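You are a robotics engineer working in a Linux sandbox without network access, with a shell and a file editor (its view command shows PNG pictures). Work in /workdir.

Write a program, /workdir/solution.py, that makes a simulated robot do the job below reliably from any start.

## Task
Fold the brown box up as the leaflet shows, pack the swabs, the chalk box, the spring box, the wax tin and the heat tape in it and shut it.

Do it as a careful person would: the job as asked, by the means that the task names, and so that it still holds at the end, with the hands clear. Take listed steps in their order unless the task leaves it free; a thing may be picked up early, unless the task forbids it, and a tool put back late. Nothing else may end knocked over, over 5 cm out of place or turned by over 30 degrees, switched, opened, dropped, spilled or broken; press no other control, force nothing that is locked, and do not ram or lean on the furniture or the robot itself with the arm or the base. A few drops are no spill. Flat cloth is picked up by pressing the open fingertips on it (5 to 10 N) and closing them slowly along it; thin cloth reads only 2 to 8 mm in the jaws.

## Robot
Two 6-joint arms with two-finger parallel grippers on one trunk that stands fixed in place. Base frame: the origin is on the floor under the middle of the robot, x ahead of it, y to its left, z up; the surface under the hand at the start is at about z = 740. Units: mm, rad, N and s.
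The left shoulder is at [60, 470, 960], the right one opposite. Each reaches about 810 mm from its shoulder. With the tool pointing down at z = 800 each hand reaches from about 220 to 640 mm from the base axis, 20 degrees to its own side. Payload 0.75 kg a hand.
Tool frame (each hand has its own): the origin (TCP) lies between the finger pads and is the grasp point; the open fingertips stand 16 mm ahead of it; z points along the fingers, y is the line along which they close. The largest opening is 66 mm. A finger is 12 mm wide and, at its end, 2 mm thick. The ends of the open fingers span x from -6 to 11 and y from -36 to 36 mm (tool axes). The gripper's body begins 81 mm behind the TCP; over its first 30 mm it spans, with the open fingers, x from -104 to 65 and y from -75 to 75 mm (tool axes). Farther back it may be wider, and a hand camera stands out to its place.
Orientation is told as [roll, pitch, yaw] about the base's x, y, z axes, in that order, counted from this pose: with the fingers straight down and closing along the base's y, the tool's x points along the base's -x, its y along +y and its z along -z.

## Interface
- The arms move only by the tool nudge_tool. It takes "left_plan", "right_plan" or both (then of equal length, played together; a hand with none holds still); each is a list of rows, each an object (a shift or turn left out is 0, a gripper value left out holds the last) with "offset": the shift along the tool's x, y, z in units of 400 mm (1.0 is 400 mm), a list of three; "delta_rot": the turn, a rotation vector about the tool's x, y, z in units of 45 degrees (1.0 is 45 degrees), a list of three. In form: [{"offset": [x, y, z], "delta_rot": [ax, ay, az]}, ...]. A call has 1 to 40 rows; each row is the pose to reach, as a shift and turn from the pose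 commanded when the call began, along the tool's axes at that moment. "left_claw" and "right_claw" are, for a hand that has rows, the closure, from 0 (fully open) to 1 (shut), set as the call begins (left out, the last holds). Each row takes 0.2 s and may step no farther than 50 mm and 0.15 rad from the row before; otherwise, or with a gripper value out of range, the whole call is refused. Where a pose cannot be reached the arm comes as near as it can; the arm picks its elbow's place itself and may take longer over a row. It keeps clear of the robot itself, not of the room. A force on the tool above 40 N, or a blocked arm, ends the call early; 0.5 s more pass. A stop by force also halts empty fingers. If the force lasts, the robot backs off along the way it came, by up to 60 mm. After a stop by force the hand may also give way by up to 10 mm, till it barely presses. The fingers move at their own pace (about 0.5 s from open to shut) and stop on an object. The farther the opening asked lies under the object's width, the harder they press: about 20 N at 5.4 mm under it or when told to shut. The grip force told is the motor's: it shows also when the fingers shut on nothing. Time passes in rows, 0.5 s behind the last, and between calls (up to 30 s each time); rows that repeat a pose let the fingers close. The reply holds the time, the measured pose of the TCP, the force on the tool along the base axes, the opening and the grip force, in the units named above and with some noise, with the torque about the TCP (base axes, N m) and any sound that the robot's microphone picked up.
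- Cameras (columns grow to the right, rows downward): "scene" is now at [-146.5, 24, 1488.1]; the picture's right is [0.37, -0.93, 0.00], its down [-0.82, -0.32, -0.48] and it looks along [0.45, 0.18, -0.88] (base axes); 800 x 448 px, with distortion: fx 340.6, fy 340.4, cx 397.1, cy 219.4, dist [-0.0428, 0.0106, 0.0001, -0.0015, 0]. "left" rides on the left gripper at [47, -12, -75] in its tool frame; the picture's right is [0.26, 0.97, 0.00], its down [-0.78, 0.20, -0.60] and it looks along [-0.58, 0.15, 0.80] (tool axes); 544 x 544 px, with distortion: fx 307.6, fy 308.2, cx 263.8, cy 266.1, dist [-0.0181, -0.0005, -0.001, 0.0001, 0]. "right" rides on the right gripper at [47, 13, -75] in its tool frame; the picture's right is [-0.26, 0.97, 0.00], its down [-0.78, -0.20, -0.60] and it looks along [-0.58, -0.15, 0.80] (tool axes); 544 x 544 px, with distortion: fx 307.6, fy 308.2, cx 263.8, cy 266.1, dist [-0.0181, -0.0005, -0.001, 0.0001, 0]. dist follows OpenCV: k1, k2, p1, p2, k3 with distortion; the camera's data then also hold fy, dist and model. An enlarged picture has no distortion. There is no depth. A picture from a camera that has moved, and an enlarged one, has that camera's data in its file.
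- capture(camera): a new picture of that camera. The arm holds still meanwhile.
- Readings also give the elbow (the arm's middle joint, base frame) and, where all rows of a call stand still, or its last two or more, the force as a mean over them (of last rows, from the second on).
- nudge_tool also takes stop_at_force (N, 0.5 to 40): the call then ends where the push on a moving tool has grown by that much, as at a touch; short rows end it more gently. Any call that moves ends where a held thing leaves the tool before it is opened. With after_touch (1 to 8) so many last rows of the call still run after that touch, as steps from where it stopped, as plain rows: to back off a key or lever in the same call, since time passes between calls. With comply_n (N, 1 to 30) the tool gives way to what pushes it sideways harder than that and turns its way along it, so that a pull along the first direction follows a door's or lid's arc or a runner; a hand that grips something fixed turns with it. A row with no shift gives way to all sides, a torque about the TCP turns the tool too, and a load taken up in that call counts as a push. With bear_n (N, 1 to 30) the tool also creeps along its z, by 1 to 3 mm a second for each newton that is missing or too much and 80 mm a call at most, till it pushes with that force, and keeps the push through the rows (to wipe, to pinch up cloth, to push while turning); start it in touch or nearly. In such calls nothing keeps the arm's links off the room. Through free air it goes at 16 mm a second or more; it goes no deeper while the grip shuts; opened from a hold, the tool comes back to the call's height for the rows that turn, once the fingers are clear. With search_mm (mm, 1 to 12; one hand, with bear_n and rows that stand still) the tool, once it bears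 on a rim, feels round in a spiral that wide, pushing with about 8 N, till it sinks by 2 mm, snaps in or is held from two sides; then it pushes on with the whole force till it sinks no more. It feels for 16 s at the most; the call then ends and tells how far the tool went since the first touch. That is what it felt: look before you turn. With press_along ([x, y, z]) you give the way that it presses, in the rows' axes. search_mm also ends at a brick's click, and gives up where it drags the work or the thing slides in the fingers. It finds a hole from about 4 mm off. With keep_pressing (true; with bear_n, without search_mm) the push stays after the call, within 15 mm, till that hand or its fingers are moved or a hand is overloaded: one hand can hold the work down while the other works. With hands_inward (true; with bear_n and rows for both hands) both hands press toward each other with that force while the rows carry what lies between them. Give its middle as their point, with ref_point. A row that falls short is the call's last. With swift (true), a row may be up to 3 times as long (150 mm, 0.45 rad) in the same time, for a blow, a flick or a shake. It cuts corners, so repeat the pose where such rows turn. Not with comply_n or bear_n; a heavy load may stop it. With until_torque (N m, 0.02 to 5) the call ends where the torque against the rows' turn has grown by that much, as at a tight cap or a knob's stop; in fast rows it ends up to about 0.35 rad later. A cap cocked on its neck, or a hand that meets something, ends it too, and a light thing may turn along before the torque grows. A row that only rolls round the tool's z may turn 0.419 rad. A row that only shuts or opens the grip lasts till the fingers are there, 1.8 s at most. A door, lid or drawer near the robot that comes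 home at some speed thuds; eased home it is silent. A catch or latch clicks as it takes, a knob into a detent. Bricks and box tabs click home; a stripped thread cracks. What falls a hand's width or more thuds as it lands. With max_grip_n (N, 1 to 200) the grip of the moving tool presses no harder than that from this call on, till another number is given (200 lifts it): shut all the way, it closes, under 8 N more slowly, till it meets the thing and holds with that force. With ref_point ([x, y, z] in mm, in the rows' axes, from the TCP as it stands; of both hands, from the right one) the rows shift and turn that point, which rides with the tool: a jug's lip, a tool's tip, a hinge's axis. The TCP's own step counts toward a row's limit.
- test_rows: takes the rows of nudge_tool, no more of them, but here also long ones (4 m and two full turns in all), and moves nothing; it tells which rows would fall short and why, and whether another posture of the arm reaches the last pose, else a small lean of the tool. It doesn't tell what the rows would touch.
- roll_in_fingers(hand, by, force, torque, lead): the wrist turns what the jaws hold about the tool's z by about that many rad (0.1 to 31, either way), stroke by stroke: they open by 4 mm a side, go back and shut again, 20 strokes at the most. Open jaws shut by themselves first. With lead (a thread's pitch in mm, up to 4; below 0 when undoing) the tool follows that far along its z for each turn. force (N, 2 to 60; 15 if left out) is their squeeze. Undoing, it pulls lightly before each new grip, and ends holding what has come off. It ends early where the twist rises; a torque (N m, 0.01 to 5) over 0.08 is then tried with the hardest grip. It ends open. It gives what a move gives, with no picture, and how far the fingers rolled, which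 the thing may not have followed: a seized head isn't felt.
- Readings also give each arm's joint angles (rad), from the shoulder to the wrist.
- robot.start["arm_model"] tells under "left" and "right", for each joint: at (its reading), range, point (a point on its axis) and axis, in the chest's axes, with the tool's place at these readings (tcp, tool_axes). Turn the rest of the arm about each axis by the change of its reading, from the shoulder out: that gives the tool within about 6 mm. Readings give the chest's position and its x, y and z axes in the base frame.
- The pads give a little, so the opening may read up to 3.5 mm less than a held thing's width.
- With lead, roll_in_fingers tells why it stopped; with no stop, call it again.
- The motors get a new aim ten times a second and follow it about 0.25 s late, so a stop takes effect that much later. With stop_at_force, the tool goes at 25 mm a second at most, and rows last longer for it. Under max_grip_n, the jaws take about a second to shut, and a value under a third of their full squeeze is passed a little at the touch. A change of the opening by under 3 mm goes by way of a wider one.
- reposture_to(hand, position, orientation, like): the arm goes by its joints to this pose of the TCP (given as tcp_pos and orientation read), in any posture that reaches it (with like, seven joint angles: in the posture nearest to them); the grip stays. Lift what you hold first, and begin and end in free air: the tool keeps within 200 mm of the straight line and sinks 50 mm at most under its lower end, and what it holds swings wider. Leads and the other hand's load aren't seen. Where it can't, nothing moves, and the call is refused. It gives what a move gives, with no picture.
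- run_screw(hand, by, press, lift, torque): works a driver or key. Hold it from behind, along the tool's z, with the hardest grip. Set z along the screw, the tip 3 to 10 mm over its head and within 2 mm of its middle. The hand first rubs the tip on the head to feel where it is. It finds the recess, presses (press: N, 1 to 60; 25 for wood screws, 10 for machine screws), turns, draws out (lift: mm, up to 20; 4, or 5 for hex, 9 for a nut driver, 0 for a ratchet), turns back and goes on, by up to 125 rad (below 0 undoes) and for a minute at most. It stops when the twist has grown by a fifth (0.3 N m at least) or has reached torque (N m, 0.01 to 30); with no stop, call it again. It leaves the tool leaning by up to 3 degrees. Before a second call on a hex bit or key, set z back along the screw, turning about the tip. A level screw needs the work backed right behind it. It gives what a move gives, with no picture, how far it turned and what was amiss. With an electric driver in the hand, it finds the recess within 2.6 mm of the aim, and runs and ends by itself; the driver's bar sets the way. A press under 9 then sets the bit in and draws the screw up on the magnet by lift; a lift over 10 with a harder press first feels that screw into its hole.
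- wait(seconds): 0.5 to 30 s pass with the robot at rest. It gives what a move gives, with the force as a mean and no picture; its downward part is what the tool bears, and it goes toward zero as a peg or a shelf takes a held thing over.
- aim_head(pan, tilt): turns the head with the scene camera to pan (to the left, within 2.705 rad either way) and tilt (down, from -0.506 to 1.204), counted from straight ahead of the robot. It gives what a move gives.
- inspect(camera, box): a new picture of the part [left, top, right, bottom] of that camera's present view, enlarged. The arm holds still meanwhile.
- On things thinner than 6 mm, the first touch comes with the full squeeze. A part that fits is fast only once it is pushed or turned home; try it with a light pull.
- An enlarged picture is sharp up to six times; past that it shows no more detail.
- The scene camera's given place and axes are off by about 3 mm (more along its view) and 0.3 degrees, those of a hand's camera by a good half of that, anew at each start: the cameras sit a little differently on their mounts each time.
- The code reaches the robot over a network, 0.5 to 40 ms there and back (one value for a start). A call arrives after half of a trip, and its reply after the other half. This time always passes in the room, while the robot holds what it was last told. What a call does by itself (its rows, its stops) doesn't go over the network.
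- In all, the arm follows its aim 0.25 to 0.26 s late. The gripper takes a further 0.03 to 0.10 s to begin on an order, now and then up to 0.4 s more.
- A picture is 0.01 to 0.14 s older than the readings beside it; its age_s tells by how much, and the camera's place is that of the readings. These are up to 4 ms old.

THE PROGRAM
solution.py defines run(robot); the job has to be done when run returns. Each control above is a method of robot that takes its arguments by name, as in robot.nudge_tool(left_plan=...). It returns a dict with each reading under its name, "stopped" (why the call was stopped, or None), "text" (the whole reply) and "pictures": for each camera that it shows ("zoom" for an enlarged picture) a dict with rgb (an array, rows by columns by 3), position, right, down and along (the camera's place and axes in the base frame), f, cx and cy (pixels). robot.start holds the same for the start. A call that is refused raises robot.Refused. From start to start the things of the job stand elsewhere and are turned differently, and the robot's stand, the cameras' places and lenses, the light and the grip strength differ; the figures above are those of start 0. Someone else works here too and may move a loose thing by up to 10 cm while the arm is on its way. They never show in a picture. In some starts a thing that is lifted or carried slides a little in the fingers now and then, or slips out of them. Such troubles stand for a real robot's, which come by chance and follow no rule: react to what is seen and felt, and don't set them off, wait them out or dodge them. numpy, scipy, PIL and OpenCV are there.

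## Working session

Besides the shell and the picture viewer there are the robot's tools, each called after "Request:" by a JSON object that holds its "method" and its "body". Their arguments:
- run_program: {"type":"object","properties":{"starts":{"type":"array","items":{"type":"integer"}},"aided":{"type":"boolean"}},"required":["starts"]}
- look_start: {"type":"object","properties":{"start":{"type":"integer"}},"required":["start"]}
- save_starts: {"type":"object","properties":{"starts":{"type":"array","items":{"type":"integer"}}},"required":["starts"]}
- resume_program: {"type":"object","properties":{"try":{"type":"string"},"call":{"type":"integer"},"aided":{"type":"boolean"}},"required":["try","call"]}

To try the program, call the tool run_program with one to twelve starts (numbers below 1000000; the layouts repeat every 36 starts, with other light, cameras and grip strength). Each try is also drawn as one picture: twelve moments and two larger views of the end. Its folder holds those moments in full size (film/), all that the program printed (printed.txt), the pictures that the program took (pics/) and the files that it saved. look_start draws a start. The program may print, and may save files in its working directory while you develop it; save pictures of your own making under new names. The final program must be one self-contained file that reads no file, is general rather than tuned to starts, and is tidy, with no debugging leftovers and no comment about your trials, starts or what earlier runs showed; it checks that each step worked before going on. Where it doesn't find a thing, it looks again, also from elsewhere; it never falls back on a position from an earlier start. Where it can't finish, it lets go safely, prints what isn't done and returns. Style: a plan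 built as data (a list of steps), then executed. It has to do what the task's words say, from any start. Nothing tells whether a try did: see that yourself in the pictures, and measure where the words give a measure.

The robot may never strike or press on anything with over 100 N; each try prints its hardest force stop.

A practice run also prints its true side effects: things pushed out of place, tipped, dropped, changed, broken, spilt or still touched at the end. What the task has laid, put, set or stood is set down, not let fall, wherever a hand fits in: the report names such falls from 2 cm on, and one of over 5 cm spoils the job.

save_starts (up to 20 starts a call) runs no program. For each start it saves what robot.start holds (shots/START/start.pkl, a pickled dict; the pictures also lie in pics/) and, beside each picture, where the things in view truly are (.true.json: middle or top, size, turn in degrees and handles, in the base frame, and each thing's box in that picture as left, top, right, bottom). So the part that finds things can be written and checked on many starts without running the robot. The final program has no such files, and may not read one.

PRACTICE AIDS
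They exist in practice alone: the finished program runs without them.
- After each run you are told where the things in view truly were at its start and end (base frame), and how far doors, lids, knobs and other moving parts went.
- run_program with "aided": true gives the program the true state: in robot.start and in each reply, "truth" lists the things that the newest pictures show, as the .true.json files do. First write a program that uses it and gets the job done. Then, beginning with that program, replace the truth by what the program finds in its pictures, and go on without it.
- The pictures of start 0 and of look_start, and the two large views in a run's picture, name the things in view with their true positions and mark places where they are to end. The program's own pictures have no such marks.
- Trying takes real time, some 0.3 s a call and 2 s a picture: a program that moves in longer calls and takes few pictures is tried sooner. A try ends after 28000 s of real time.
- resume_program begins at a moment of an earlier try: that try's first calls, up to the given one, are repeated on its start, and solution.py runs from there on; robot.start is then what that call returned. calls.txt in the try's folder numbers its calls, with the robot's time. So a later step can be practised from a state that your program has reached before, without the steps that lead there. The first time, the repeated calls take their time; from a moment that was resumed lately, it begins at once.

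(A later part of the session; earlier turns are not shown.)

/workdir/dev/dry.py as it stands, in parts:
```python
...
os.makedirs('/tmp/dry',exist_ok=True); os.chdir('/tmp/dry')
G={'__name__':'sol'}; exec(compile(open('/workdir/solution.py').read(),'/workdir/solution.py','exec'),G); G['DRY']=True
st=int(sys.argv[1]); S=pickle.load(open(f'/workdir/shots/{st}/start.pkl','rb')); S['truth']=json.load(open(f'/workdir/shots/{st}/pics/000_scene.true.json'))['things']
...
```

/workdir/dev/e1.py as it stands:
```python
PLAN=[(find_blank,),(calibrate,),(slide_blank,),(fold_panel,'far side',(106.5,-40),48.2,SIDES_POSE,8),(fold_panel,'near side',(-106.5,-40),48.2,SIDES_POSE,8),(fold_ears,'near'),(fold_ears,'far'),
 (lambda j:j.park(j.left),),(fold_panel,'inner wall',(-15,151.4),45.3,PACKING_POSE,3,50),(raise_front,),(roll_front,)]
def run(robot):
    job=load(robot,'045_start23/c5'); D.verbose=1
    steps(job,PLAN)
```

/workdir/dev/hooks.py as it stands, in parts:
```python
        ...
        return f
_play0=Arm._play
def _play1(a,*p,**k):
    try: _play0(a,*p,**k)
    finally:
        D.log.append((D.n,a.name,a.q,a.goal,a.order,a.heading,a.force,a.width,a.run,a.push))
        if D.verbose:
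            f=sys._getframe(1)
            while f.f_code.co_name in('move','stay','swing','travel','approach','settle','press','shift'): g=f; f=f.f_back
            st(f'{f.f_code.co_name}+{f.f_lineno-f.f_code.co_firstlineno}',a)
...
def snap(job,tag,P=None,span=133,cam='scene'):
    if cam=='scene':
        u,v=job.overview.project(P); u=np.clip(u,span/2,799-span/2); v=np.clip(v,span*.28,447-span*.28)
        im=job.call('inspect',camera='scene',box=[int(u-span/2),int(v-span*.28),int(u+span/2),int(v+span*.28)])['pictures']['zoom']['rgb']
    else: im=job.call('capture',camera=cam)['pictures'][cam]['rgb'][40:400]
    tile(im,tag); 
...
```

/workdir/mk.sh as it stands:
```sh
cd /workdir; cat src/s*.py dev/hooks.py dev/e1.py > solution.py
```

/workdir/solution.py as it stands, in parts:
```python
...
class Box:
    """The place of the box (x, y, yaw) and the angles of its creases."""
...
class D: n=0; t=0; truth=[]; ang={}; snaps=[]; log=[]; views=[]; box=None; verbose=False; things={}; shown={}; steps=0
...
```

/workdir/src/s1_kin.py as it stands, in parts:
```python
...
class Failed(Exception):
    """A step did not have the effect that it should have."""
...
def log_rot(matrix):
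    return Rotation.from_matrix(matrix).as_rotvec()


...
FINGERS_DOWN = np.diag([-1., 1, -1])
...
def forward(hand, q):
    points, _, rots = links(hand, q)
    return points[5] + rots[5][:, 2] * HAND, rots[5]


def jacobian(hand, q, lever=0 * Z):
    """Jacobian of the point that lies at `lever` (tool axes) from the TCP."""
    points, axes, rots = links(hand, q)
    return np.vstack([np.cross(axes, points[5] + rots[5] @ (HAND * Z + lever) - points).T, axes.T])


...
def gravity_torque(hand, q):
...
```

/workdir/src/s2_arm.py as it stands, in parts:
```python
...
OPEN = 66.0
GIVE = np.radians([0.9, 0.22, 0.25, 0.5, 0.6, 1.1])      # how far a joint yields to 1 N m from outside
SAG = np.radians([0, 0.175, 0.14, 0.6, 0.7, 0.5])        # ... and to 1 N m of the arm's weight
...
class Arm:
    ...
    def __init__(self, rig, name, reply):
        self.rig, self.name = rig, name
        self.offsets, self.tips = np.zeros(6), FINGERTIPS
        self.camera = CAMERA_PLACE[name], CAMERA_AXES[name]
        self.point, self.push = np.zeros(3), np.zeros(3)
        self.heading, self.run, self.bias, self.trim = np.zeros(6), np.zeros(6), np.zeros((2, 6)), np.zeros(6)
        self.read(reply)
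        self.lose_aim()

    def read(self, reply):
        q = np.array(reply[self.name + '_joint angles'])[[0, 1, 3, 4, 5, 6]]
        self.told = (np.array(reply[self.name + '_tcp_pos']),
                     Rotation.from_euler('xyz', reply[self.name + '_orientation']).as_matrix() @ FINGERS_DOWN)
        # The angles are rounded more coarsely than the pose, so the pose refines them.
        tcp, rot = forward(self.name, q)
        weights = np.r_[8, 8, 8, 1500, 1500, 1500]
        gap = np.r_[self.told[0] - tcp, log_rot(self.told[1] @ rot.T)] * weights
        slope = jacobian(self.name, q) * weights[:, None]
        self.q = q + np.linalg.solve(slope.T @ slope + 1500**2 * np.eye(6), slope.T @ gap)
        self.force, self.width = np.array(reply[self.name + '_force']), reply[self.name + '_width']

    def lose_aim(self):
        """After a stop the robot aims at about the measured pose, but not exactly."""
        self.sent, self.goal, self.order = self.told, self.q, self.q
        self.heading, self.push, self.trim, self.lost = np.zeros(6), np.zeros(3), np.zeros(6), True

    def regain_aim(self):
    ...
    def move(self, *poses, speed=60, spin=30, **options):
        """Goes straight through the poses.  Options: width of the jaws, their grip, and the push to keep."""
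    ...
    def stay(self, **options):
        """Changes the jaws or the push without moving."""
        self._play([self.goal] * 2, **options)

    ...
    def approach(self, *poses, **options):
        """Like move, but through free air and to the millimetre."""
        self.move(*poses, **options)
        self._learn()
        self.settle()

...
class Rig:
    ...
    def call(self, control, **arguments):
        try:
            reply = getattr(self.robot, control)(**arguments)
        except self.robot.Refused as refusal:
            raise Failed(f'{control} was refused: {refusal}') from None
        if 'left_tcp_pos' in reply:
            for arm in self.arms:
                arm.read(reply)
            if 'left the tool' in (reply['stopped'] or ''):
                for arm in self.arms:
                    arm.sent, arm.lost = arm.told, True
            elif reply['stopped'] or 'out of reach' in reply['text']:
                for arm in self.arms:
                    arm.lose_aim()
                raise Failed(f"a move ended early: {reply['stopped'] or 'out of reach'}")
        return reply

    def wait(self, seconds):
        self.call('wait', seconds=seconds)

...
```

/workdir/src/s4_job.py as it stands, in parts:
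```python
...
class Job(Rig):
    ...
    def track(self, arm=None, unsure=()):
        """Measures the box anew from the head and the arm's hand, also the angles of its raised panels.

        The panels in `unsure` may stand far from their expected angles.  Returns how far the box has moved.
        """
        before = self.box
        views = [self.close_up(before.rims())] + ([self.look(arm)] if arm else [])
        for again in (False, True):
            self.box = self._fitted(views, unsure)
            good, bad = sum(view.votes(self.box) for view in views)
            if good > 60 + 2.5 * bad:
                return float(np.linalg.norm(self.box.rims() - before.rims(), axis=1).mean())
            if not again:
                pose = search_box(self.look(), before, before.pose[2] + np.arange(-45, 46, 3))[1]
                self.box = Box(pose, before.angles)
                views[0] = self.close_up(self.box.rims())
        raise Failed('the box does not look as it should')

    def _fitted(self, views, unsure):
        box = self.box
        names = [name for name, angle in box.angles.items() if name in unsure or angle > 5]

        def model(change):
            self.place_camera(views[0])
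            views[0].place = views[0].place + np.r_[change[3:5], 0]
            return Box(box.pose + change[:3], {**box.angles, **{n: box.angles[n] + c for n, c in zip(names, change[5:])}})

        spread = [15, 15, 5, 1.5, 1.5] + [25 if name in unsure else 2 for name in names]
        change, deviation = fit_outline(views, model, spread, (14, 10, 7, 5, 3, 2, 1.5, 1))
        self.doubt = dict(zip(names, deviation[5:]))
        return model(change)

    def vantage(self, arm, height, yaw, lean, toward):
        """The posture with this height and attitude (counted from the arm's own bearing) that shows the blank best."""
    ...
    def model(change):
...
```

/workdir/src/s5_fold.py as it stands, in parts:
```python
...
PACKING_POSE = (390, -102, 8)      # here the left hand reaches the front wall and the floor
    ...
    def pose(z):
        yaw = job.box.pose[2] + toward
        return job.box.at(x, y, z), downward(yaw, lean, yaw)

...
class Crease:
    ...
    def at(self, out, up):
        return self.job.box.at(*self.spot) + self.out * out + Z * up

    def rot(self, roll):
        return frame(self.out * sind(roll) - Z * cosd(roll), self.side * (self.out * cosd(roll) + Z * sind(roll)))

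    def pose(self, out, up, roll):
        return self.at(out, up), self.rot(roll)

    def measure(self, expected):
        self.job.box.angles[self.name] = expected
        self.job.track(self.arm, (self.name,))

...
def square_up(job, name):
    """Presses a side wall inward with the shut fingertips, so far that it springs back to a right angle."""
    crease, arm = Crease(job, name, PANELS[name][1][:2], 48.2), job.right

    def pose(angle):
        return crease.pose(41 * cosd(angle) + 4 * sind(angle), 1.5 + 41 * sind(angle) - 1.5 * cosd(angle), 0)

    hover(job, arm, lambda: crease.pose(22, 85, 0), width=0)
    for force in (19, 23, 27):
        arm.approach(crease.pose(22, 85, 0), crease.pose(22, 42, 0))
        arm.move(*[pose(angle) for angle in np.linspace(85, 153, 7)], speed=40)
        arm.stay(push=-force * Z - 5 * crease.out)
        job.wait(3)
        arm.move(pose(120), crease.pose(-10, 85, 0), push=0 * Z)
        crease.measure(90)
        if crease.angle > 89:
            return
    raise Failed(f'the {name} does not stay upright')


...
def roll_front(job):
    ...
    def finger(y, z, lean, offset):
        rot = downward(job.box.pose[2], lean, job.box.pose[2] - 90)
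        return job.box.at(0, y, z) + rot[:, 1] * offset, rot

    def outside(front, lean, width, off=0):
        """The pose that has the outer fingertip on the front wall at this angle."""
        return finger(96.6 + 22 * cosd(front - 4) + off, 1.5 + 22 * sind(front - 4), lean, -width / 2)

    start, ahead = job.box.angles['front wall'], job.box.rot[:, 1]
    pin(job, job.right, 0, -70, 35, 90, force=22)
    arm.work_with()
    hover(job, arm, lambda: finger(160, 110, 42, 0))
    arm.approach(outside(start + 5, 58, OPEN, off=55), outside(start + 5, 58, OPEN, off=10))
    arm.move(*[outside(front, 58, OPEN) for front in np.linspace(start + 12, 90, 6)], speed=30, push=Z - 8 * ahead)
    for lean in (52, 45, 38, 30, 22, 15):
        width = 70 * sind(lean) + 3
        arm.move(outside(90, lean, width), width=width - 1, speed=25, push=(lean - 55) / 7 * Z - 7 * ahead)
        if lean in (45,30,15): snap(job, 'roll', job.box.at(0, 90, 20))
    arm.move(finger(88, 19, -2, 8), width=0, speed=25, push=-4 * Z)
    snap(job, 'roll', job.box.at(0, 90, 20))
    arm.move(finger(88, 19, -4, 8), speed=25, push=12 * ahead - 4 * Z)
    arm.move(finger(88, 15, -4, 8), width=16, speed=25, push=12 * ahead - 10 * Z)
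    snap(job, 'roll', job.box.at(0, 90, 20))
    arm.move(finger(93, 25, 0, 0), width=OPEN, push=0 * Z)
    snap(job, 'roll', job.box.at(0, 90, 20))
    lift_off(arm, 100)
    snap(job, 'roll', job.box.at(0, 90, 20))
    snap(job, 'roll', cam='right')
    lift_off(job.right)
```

View /workdir/runs/057_start23/snaps0.jpg

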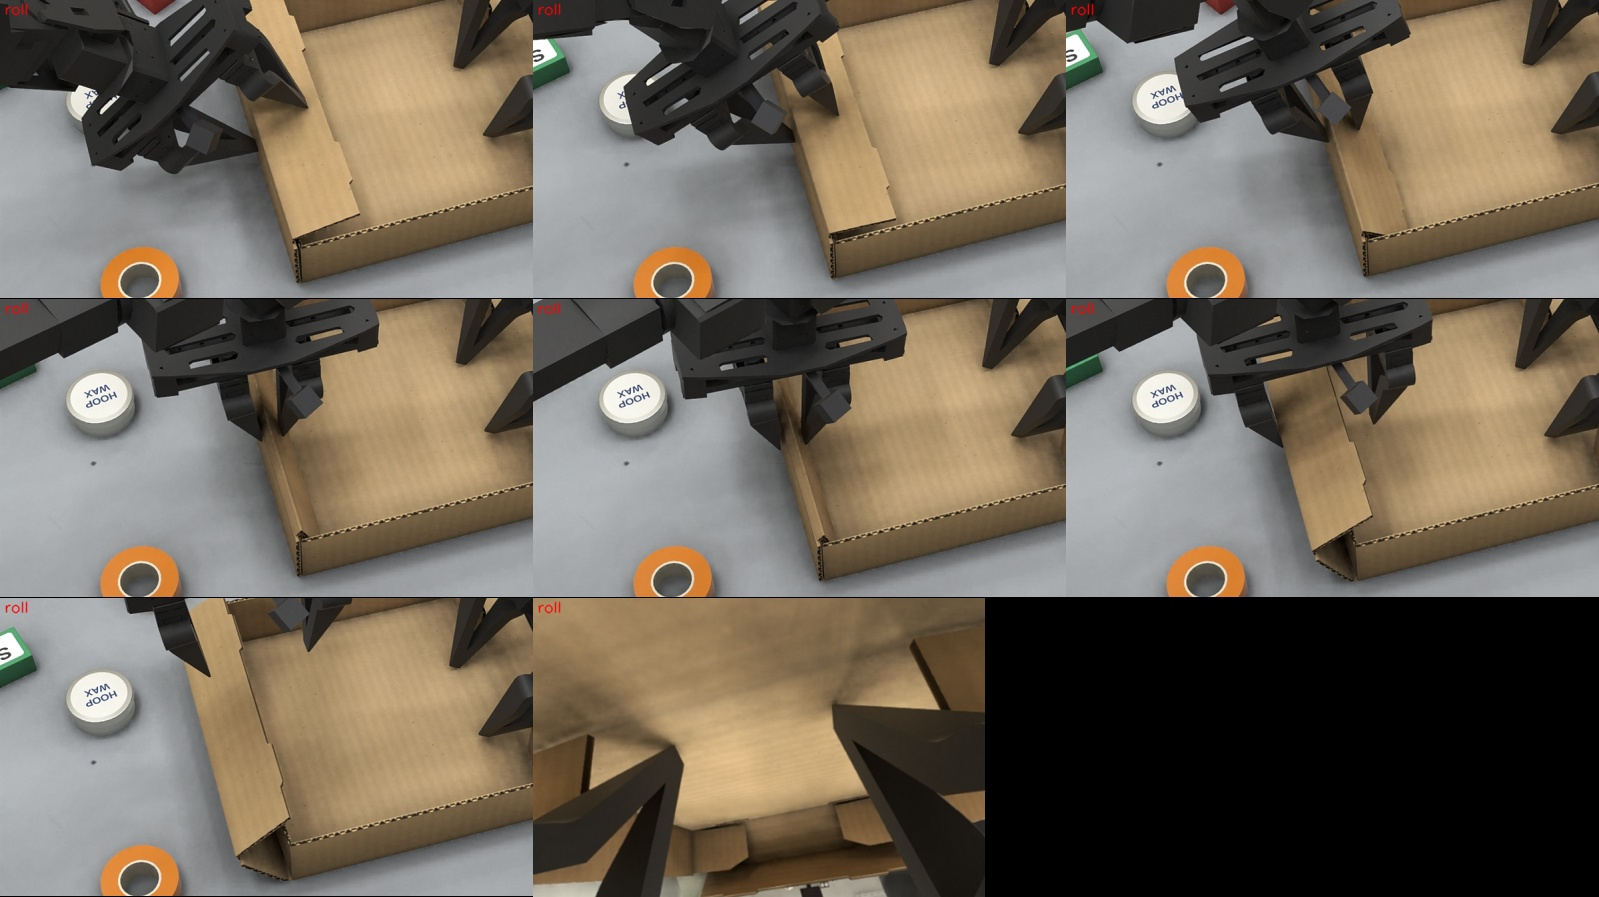

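```bash
cd /workdir && grep -E -A1 "square_up\+1[13]|CHECK" runs/057_start23/printed.txt | grep -E "square|CHECK|track" | cut -c1-130
```

```text
126 205 square_up+11 r e [-2.5  1.9  2.9] z24.4 w 0.0 F [-8  0 26] B421,-216,741,1 t0 nS=145 nF=-16 nB=-16
128 211 square_up+13 r e [ 1.  -1.  -4.2] z80.8 w 0.0 F [ 4  4 -5] B422,-216,742,1 t0 nS=87 nF=-12 nB=-12
130 211 track [ 416.1 -216.3    0.9] ns=87(1) fs=81(1) [363  15] [35  0] | B422,-216,742,1 t0 
133 217 square_up+11 r e [-2.6  2.6  1.9] z23.4 w 0.0 F [-3  4 22] B422,-216,741,1 t0 nS=148 nF=-25 nB=-25
135 223 square_up+13 r e [-1.1 -1.3 -4.9] z80.1 w 0.0 F [ 1  2 -8] B422,-216,742,1 t0 nS=89 nF=-16 nB=-17
137 223 track [ 416.1 -216.5    0.9] ns=90(0) fs=81(1) [356  20] [42  0] | B422,-216,742,1 t0 
CHECKPOINT c6 162 274 B420,-215,742,1 t0 nS=90 fS=80 nF=88 nB=82
174 291 square_up+11 r e [ 4.1 -1.7  5.9] z27.4 w 0.0 F [ 1 -3 20] B420,-215,741,1 t0 fS=140 fF=-5 fB=-5
176 297 square_up+13 r e [-3.8 -0.7 -9.2] z75.8 w 0.0 F [ 1  0 -8] B419,-215,742,1 t0 fS=86 fF=-9 fB=-9
178 297 track [ 414.4 -214.9    0.8] ns=92(2) nfe=88(2) nbe=82(2) fs=87(1) [415  16] [38 12] | B419,-215,742,1 t0 
182 304 square_up+11 r e [ 2.1 -1.5  4.4] z25.9 w 0.0 F [ 7  0 24] B419,-215,741,1 t0 fS=144 fF=-13 fB=-13
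184 310 square_up+13 r e [-4.  -0.6 -8.4] z76.6 w 0.0 F [ 1  1 -7] B419,-215,742,1 t0 fS=88
186 310 track [ 413.6 -215.     0.6] ns=92(2) nfe=88(2) nbe=82(2) fs=89(1) [413  29] [37  9] | B419,-215,742,1 t0 
CHECKPOINT c7 206 350 B418,-213,742,1 t0 nS=90 fS=87 nF=88 fF=84 fB=82
CHECKPOINT c8 208 356 B418,-213,742,1 t0 nS=90 fS=87 nF=88 fF=84 nB=82 fB=82
CHECKPOINT c9 244 412 B391,-101,741,8 t0 nS=89 fS=87 IW=77 nF=87 fF=84 nB=82 fB=82
CHECKPOINT c10 268 446 B390,-119,741,8 t0 nS=89 fS=86 FW=32 IW=75 nF=88 fF=84 nB=82 fB=82
CHECKPOINT c11 307 493 B390,-117,741,8 t0 fS=88 FW=52 WT=16 IW=77 nF=88 fF=86 nB=82 fB=83
```

```bash
cd /workdir && python3 - <<'E'
p='src/s2_arm.py'; s=open(p).read()
s=s.replace('''reply[self.name + '_width']

''','''reply[self.name + '_width']
        load = jacobian(self.name, q).T @ np.r_[self.force / 1000, reply[self.name + '_torque']]
        self.strain = -GIVE * load - SAG * gravity_torque(self.name, q)

''',1)
s=s.replace('''        """After a stop the robot aims at about the measured pose, but not exactly."""
        self.sent, self.goal, self.order = self.told, self.q, self.q
        self.heading, self.push, self.trim, self.lost = np.zeros(6), np.zeros(3), np.zeros(6), True
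''','''        """After a stop the robot aims at the pose of that moment; the motors' strain tells about where that was."""
        self.sent, self.lost = forward(self.name, self.q + self.strain), True

    def give_up_aim(self):
        self.goal, self.order = self.q, self.q + self.strain
        self.heading, self.push, self.trim = np.zeros(6), np.zeros(3), np.zeros(6)
''')
s=s.replace("        self.read(reply)\n        self.lose_aim()\n","        self.read(reply)\n        self.lose_aim()\n        self.give_up_aim()\n")
a=s.index("            if 'left the tool' in"); b=s.index("        return reply")
s=s[:a]+'''            stop = reply['stopped'] or ('out of reach' if 'out of reach' in reply['text'] else None)
            for arm in self.arms if stop else ():
                arm.lose_aim()
            if stop and 'left the tool' not in stop:
                for arm in self.arms:
                    arm.give_up_aim()
                raise Failed(f'a move ended early: {stop}')
'''+s[b:]
s=s.replace('''        self.told = (np.array(reply[self.name + '_tcp_pos']),
                     Rotation.from_euler('xyz', reply[self.name + '_orientation']).as_matrix() @ FINGERS_DOWN)''','''        told = Rotation.from_euler('xyz', reply[self.name + '_orientation']).as_matrix() @ FINGERS_DOWN''')
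s=s.replace("np.r_[self.told[0] - tcp, log_rot(self.told[1] @ rot.T)]","np.r_[reply[self.name + '_tcp_pos'] - tcp, log_rot(told @ rot.T)]")
open(p,'w').write(s)
p='dev/hooks.py'; s=open(p).read()
s=s.replace("a.run,a.push))","a.run,a.push,a.strain,a.lost))")
open(p,'w').write(s)
p='src/s5_fold.py'; s=open(p).read()
s=s.replace("(19, 23, 27)","(22, 25, 28)").replace("job.wait(3)\n        arm.move(pose(120)","job.wait(5)\n        arm.move(pose(120)").replace("crease.measure(90)\n        if crease.angle > 89","crease.measure(91)\n        if crease.angle > 90.5")
a=s.index("    arm.approach(outside(start + 5"); b=s.index("    arm.move(finger(93, 25")
s=s[:a]+'''    arm.approach(outside(start + 5, 55, OPEN, off=55), outside(start + 5, 55, OPEN, off=10))
    arm.move(*[outside(front, 68 - front / 4, OPEN) for front in np.linspace(start + 12, 90, 6)], speed=30, push=-7 * ahead)
    for lean, width in ((33, 52), (23, 45), (13, 39), (4, 33)):
        arm.move(outside(90, lean, width), width=width, speed=25, push=-6 * Z - 5 * ahead)
        snap(job, 'roll', job.box.at(0, 90, 20))
    arm.move(finger(74, 19, 0, 16), finger(88, 16, -4, 16), speed=25, push=8 * ahead - 2 * Z)
    snap(job, 'roll', job.box.at(0, 90, 20))
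    arm.stay(push=13 * ahead - 9 * Z)
    snap(job, 'roll', job.box.at(0, 90, 20))
'''+s[b:]
open(p,'w').write(s)
p='dev/e1.py'; s=open(p).read()
s=s.replace("(fold_panel,'inner wall',(-15,151.4),45.3,PACKING_POSE,3,50)","(fold_panel,'wall top',(-15,148),48.7,PACKING_POSE,3)")
open(p,'w').write(s)
E
sh mk.sh; python3 dev/dry.py 23 v 2>&1 | grep -E "FAILED|dry|DRY|Error"
```

```text
  File "/workdir/dev/dry.py", line 29, in <module>
AttributeError: 'Arm' object has no attribute 'strain'
```

```bash
cd /workdir && sed -i 's/^_play0=Arm._play/Arm.strain=0\n_play0=Arm._play/' dev/hooks.py; sh mk.sh; python3 dev/dry.py 23 v 2>&1 | grep -E "FAILED|dry|DRY|Error"
```

```text
dry ok 328 s 38 views
```

Request:
{"method": "resume_program", "body": {"try": "045_start23", "call": 113, "aided": true}}

```text
start 23: the program ran to its end; ended at 303 s after 68 calls; force stops 0; side effects: kit box inner is still touched; picture: runs/058_start23/film.png
truly, at the start (base frame, mm): brown box middle [437.0, -215.0, 741.0], turned -172.0 degrees; swabs middle [480.0, 182.0, 750.0], turned 115.0 degrees; brown box inside top [438.0, -217.0, 743.0], turned -172.0 degrees; chalk box middle [384.0, 276.0, 749.0], turned -116.0 degrees; spring box middle [562.0, 44.0, 750.0], turned -142.0 degrees; wax tin middle [440.0, 73.0, 750.0], turned 112.0 degrees; heat tape middle [288.0, 33.0, 749.0], turned 78.0 degrees; brown box right front ear middle [290.0, -113.0, 741.0], turned to -0.0 degrees (shut 90.0, open 0.0); brown box front wall middle [420.0, -96.0, 741.0], turned to -0.0 degrees (shut 90.0, open 0.0); brown box wall top middle [416.0, -69.0, 741.0], turned to -0.0 degrees (shut 90.0, open 0.0); brown box right side middle [308.0, -234.0, 741.0], turned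 to 0.0 degrees (shut 90.0, open 0.0); brown box inner wall middle [412.0, -42.0, 741.0], turned to 0.0 degrees (shut 90.0, open 0.0); brown box left front ear middle [549.0, -75.0, 741.0], turned to -0.0 degrees (shut 90.0, open 0.0); brown box right back ear middle [326.0, -353.0, 741.0], turned to 0.0 degrees (shut 90.0, open 0.0); brown box back wall middle [455.0, -335.0, 741.0], turned to -0.0 degrees (shut 90.0, open 0.0); brown box left side middle [567.0, -196.0, 741.0], turned to 0.0 degrees (shut 90.0, open 0.0)
truly, at the end (base frame, mm): brown box middle [416.0, -214.0, 742.0], turned -180.0 degrees; swabs middle [480.0, 182.0, 750.0], turned 115.0 degrees; brown box inside top [416.0, -215.0, 743.0], turned -180.0 degrees; chalk box middle [384.0, 276.0, 749.0], turned -116.0 degrees; spring box middle [562.0, 44.0, 750.0], turned -142.0 degrees; wax tin middle [440.0, 73.0, 750.0], turned 112.0 degrees; heat tape middle [288.0, 33.0, 749.0], turned 78.0 degrees; brown box inner wall middle [415.0, -39.0, 741.0], turned to 0.1 degrees (shut 90.0, open 0.0); brown box wall top middle [415.0, -66.0, 741.0], turned to -0.1 degrees (shut 90.0, open 0.0); brown box left back ear middle [536.0, -329.0, 766.0], turned to -32.3 degrees (shut 90.0, open 0.0); brown box front wall middle [415.0, -93.0, 742.0], turned to -0.0 degrees (shut 90.0, open 0.0); brown box right front ear middle [337.0, -119.0, 766.0], turned to 86.9 degrees (shut 90.0, open 0.0); brown box back wall middle [416.0, -335.0, 742.0], turned to -0.1 degrees (shut 90.0, open 0.0); brown box left lid wing middle [537.0, -453.0, 742.0], turned to 0.1 degrees (shut 90.0, open 0.0); brown box left side middle [521.0, -213.0, 766.0], turned to 92.4 degrees (shut 90.0, open 0.0); brown box left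 front ear middle [536.0, -95.0, 766.0], turned to -32.1 degrees (shut 90.0, open 0.0)
truly, parts that move: brown box right front ear turns from 90 (shut) to 0 (open) degrees: -0 at the start, -37.3 to 154.2 on the way, 86.9 at the end; brown box front wall turns from 90 (shut) to 0 (open) degrees: -0 at the start, -1.8 to 0.9 on the way, -0 at the end; brown box wall top turns from 90 (shut) to 0 (open) degrees: -0 at the start, -0.2 to 0.4 on the way, -0.1 at the end; brown box right side turns from 90 (shut) to 0 (open) degrees: 0 at the start, 0 to 150.7 on the way, 89 at the end; brown box inner wall turns from 90 (shut) to 0 (open) degrees: 0 at the start, 0 to 1.1 on the way, 0.1 at the end; brown box left front ear turns from 90 (shut) to 0 (open) degrees: -0 at the start, -67 to -0 on the way, -32.1 at the end; brown box right back ear turns from 90 (shut) to 0 (open) degrees: 0 at the start, -37.8 to 147.7 on the way, 81.4 at the end; brown box back wall turns from 90 (shut) to 0 (open) degrees: -0 at the start, -0.5 to 0.1 on the way, -0.1 at the end
d_ear+12 r e [-0.7  0.  -0.4] z24.6 w 2.0 F [2 0 4] B419,-217,742,0 t0 nF=-2
148 252 fold_ear+14 r e [ 3.8 -1.4  1.1] z26.1 w 2.0 F [10  8 -8] B418,-216,742,0 t0 nS=88 nF=154
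150 257 fold_ear+17 r e [ 2.8 -0.7 -0.1] z24.9 w 2.0 F [-5 -7  4] B418,-216,742,0 t0 nF=88
151 259 fold_ear+19 r e [0.4 0.5 1.6] z86.6 w 37.8 F [ 1  1 -7] B418,-216,742,0 t0 
152 261 fold_ears+6 r e [ 0.5 -1.   0.6] z85.6 w 37.8 F [ 9  8 -4] B418,-216,742,0 t0 
153 263 lift_off+1 l e [-0.2 -0.1 -8.8] z71.2 w 65.9 F [ 9 -8 -7] B417,-214,742,1 t0 
CHECKPOINT c6 153 263 B417,-214,742,1 t0 nS=89 fS=80 nF=87 nB=81
154 264 hover+3 l e [ 0.3 -0.2 -0.3] z79.7 w 65.9 F [ 10 -13  -5] B417,-214,742,1 t0 
156 264 track [ 411.2 -214.5    0.5] ns=98(2) nfe=88(2) nbe=82(2) fs=81(0) [393   4] [273  34] | B417,-214,742,1 t0 
157 267 pin+8 l e [-0.4  0.6 -0.1] z9.7 w 65.9 F [-1  2  4] B417,-214,742,1 t0 
158 269 pin+8 l e [-0.4  1.9  0.8] z5.7 w 65.9 F [ 5 -5 15] B417,-214,742,1 t0 
159 272 hover+3 r e [ 0.8 -0.7  0.3] z85.3 w 0.0 F [-17  -8   0] B417,-214,742,1 t0 
161 272 track [ 411.9 -214.2    0.5] ns=98(2) nfe=88(2) nbe=82(2) fs=81(1) [417  16] [33  2] | B417,-214,742,1 t0 
162 275 square_up+9 r e [ 0.3 -0.6 -0.5] z41.5 w 0.0 F [3 1 4] B417,-214,742,1 t0 
163 277 square_up+10 r e [ 7.7 -1.8  8.9] z30.3 w 0.0 F [16  6  0] B417,-214,741,1 t0 fS=135
164 278 square_up+11 r e [ 4.9 -2.3  5.8] z27.2 w 0.0 F [11  2 23] B416,-214,741,0 t0 fS=140 fF=-5 fB=-5
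166 286 square_up+13 r e [-3.1 -0.7 -8.5] z76.5 w 0.0 F [ 0  0 -7] B416,-214,742,0 t0 fS=88 fF=-14 fB=-14
168 286 track [ 410.8 -213.9    0.3] ns=98(2) nfe=88(2) nbe=82(2) fs=89(1) [417  39] [37 10] | B416,-214,742,0 t0 
169 289 square_up+9 r e [ 0.1 -0.   0.2] z42.2 w 0.0 F [2 1 4] B416,-214,742,0 t0 
170 291 square_up+10 r e [ 5.5 -1.4  7.7] z29.1 w 0.0 F [13  7  0] B416,-214,741,0 t0 fS=139
171 292 square_up+11 r e [ 2.2 -1.3  3.3] z24.8 w 0.0 F [ 3 -2 25] B416,-214,741,0 t0 fS=146 fF=-18 fB=-18
173 300 square_up+13 r e [-2.2 -0.9 -8.5] z76.5 w 0.0 F [ 0  1 -7] B416,-214,742,0 t0 fS=92 fF=-32 fB=-32
175 300 track [ 410.4 -213.9    0.2] ns=98(2) nfe=88(2) nbe=82(2) fs=93(1) [393  63] [35  0] | B416,-214,742,0 t0 
176 302 hover+3 r e [ 0.6 -1.1  1.7] z86.7 w 37.8 F [15  5 -3] B416,-214,742,0 t0 
180 302 track [ 410.2 -215.1    0.2] ns=97(2) nfe=88(2) nbe=82(2) fs=94(1) [395  65] [181 174] [459  73] [395  64] | B416,-214,742,0 t0 
FAILED 6 fold_ears the box does not look as it should
CHECKPOINT fail 181 302 B416,-214,742,0 t0 fS=92 nF=87 fF=-32 fB=-32
```

```bash
cd /workdir && python3 - <<'E'
p='src/s4_job.py'; s=open(p).read()
s=s.replace("if name in unsure or angle > 5]","if name in unsure or abs(angle) > 5]")
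s=s.replace("        return model(change)\n\n    def vantage","        fitted = model(change)\n        return Box(fitted.pose, {**box.angles, **{name: fitted.angles[name] for name in unsure}})\n\n    def vantage")
s=s.replace('''also the angles of its raised panels.

        The panels in `unsure` may stand far from their expected angles.  Returns how far the box has moved.''','''also the angles of the panels in `unsure`.

        Returns how far the box has moved.''')
open(p,'w').write(s)
p='src/s5_fold.py'; s=open(p).read()
s=s.replace('''    def measure(self, expected):
        self.job.box.angles[self.name] = expected
        self.job.track(self.arm, (self.name,))''','''    def measure(self, expected, **others):
        self.job.box.angles.update({self.name: expected}, **others)
        self.job.track(self.arm, (self.name, *others))''')
s=s.replace("crease.measure(91)\n        if crease.angle > 90.5","crease.measure(90, **{name.replace('side', ear): -16 for ear in ('front ear', 'back ear')})\n        if crease.angle > 89.5")
s=s.replace("(22, 25, 28)","(22, 23, 26)")
open(p,'w').write(s)
p='dev/e1.py'; s=open(p).read()
s=s.replace("'045_start23/c5')","'058_start23/c6'); job.box.angles['near side']=90")
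open(p,'w').write(s)
G={'__name__':'sol'}; exec(open('/workdir/solution.py').read(),G); globals().update({k:v for k,v in G.items() if k[0]!='_'})
j=load(None,'058_start23/fail')
for nm in('left','right'):
    L=[l for l in D.log if len(l)>10 and l[1]==nm]
    A=np.array([l[4]-l[2] for l in L]); B=np.array([l[10] for l in L]); W=np.array([gravity_torque(nm,l[2]) for l in L])
    e=np.array([forward(nm,l[2]+l[10])[0]-forward(nm,l[4])[0] for l in L])
    np.set_printoptions(precision=2); print(nm,len(L),np.degrees(A-B).mean(0),np.degrees(A-B).std(0),e.mean(0),e.std(0))
    for k in range(6):
        M=np.c_[(B[:,k]+SAG[k]*W[:,k])/GIVE[k],-W[:,k]]; c=np.linalg.lstsq(M,A[:,k],rcond=None)[0]; print(k,np.degrees(c),np.degrees(A[:,k]-M@c).std())
E
sh mk.sh; python3 dev/dry.py 23 v 2>&1 | grep -E "FAILED|dry|DRY|Error"
```

```text
left 8 [ 0.16  0.24  0.36 -0.1  -0.13 -0.08] [0.71 0.57 0.58 0.22 0.95 0.3 ] [ 2.79 -0.28  5.07] [11.24  2.57  9.31]
0 [-0.02  0.  ] 0.07632390548734666
1 [0.25 0.16] 0.5479771938519808
2 [ 0.1  -0.03] 0.33559351994090203
3 [0.84 0.51] 0.15224779325303178
4 [0.08 1.59] 0.261567280989955
5 [  2.02 -27.1 ] 0.2902499091420645
right 31 [ 0.04  0.23 -0.1  -0.   -0.01  0.08] [0.25 0.54 0.42 0.24 0.9  0.42] [0.02 0.02 1.48] [5.78 3.99 6.04]
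0 [0.68 0.  ] 0.18764405636375936
1 [0.24 0.14] 0.5256433702343726
2 [0.15 0.14] 0.23462489899234823
3 [ 0.6  -0.25] 0.2222686064055555
4 [ 0.15 -0.14] 0.33493729181049975
5 [ 4.12 29.16] 0.3342035659767253
dry ok 244 s 28 views
```

```bash
cd /workdir; ls; wc -l src/* dev/*; cat mk.sh
```

```text
dev
mk.sh
pics
runs
shots
solution.py
src
start0
    121 src/s1_kin.py
    265 src/s2_arm.py
    245 src/s3_vision.py
    148 src/s4_job.py
    247 src/s5_fold.py
      0 dev/__pycache__
     98 dev/arm0.py
    118 dev/arm1.py
     65 dev/base0.py
     34 dev/dbg.py
     30 dev/dry.py
      5 dev/e1.py
     54 dev/exp.py
     86 dev/hooks.py
     34 dev/old_square.py
     14 dev/plot.py
   9783 dev/rect.png
      9 dev/showlog.py
     26 dev/t1.py
     13 dev/t2.py
     42 dev/vis0.py
  11437 total
cd /workdir; cat src/s*.py dev/hooks.py dev/e1.py > solution.pywc: dev/__pycache__: Is a directory
```

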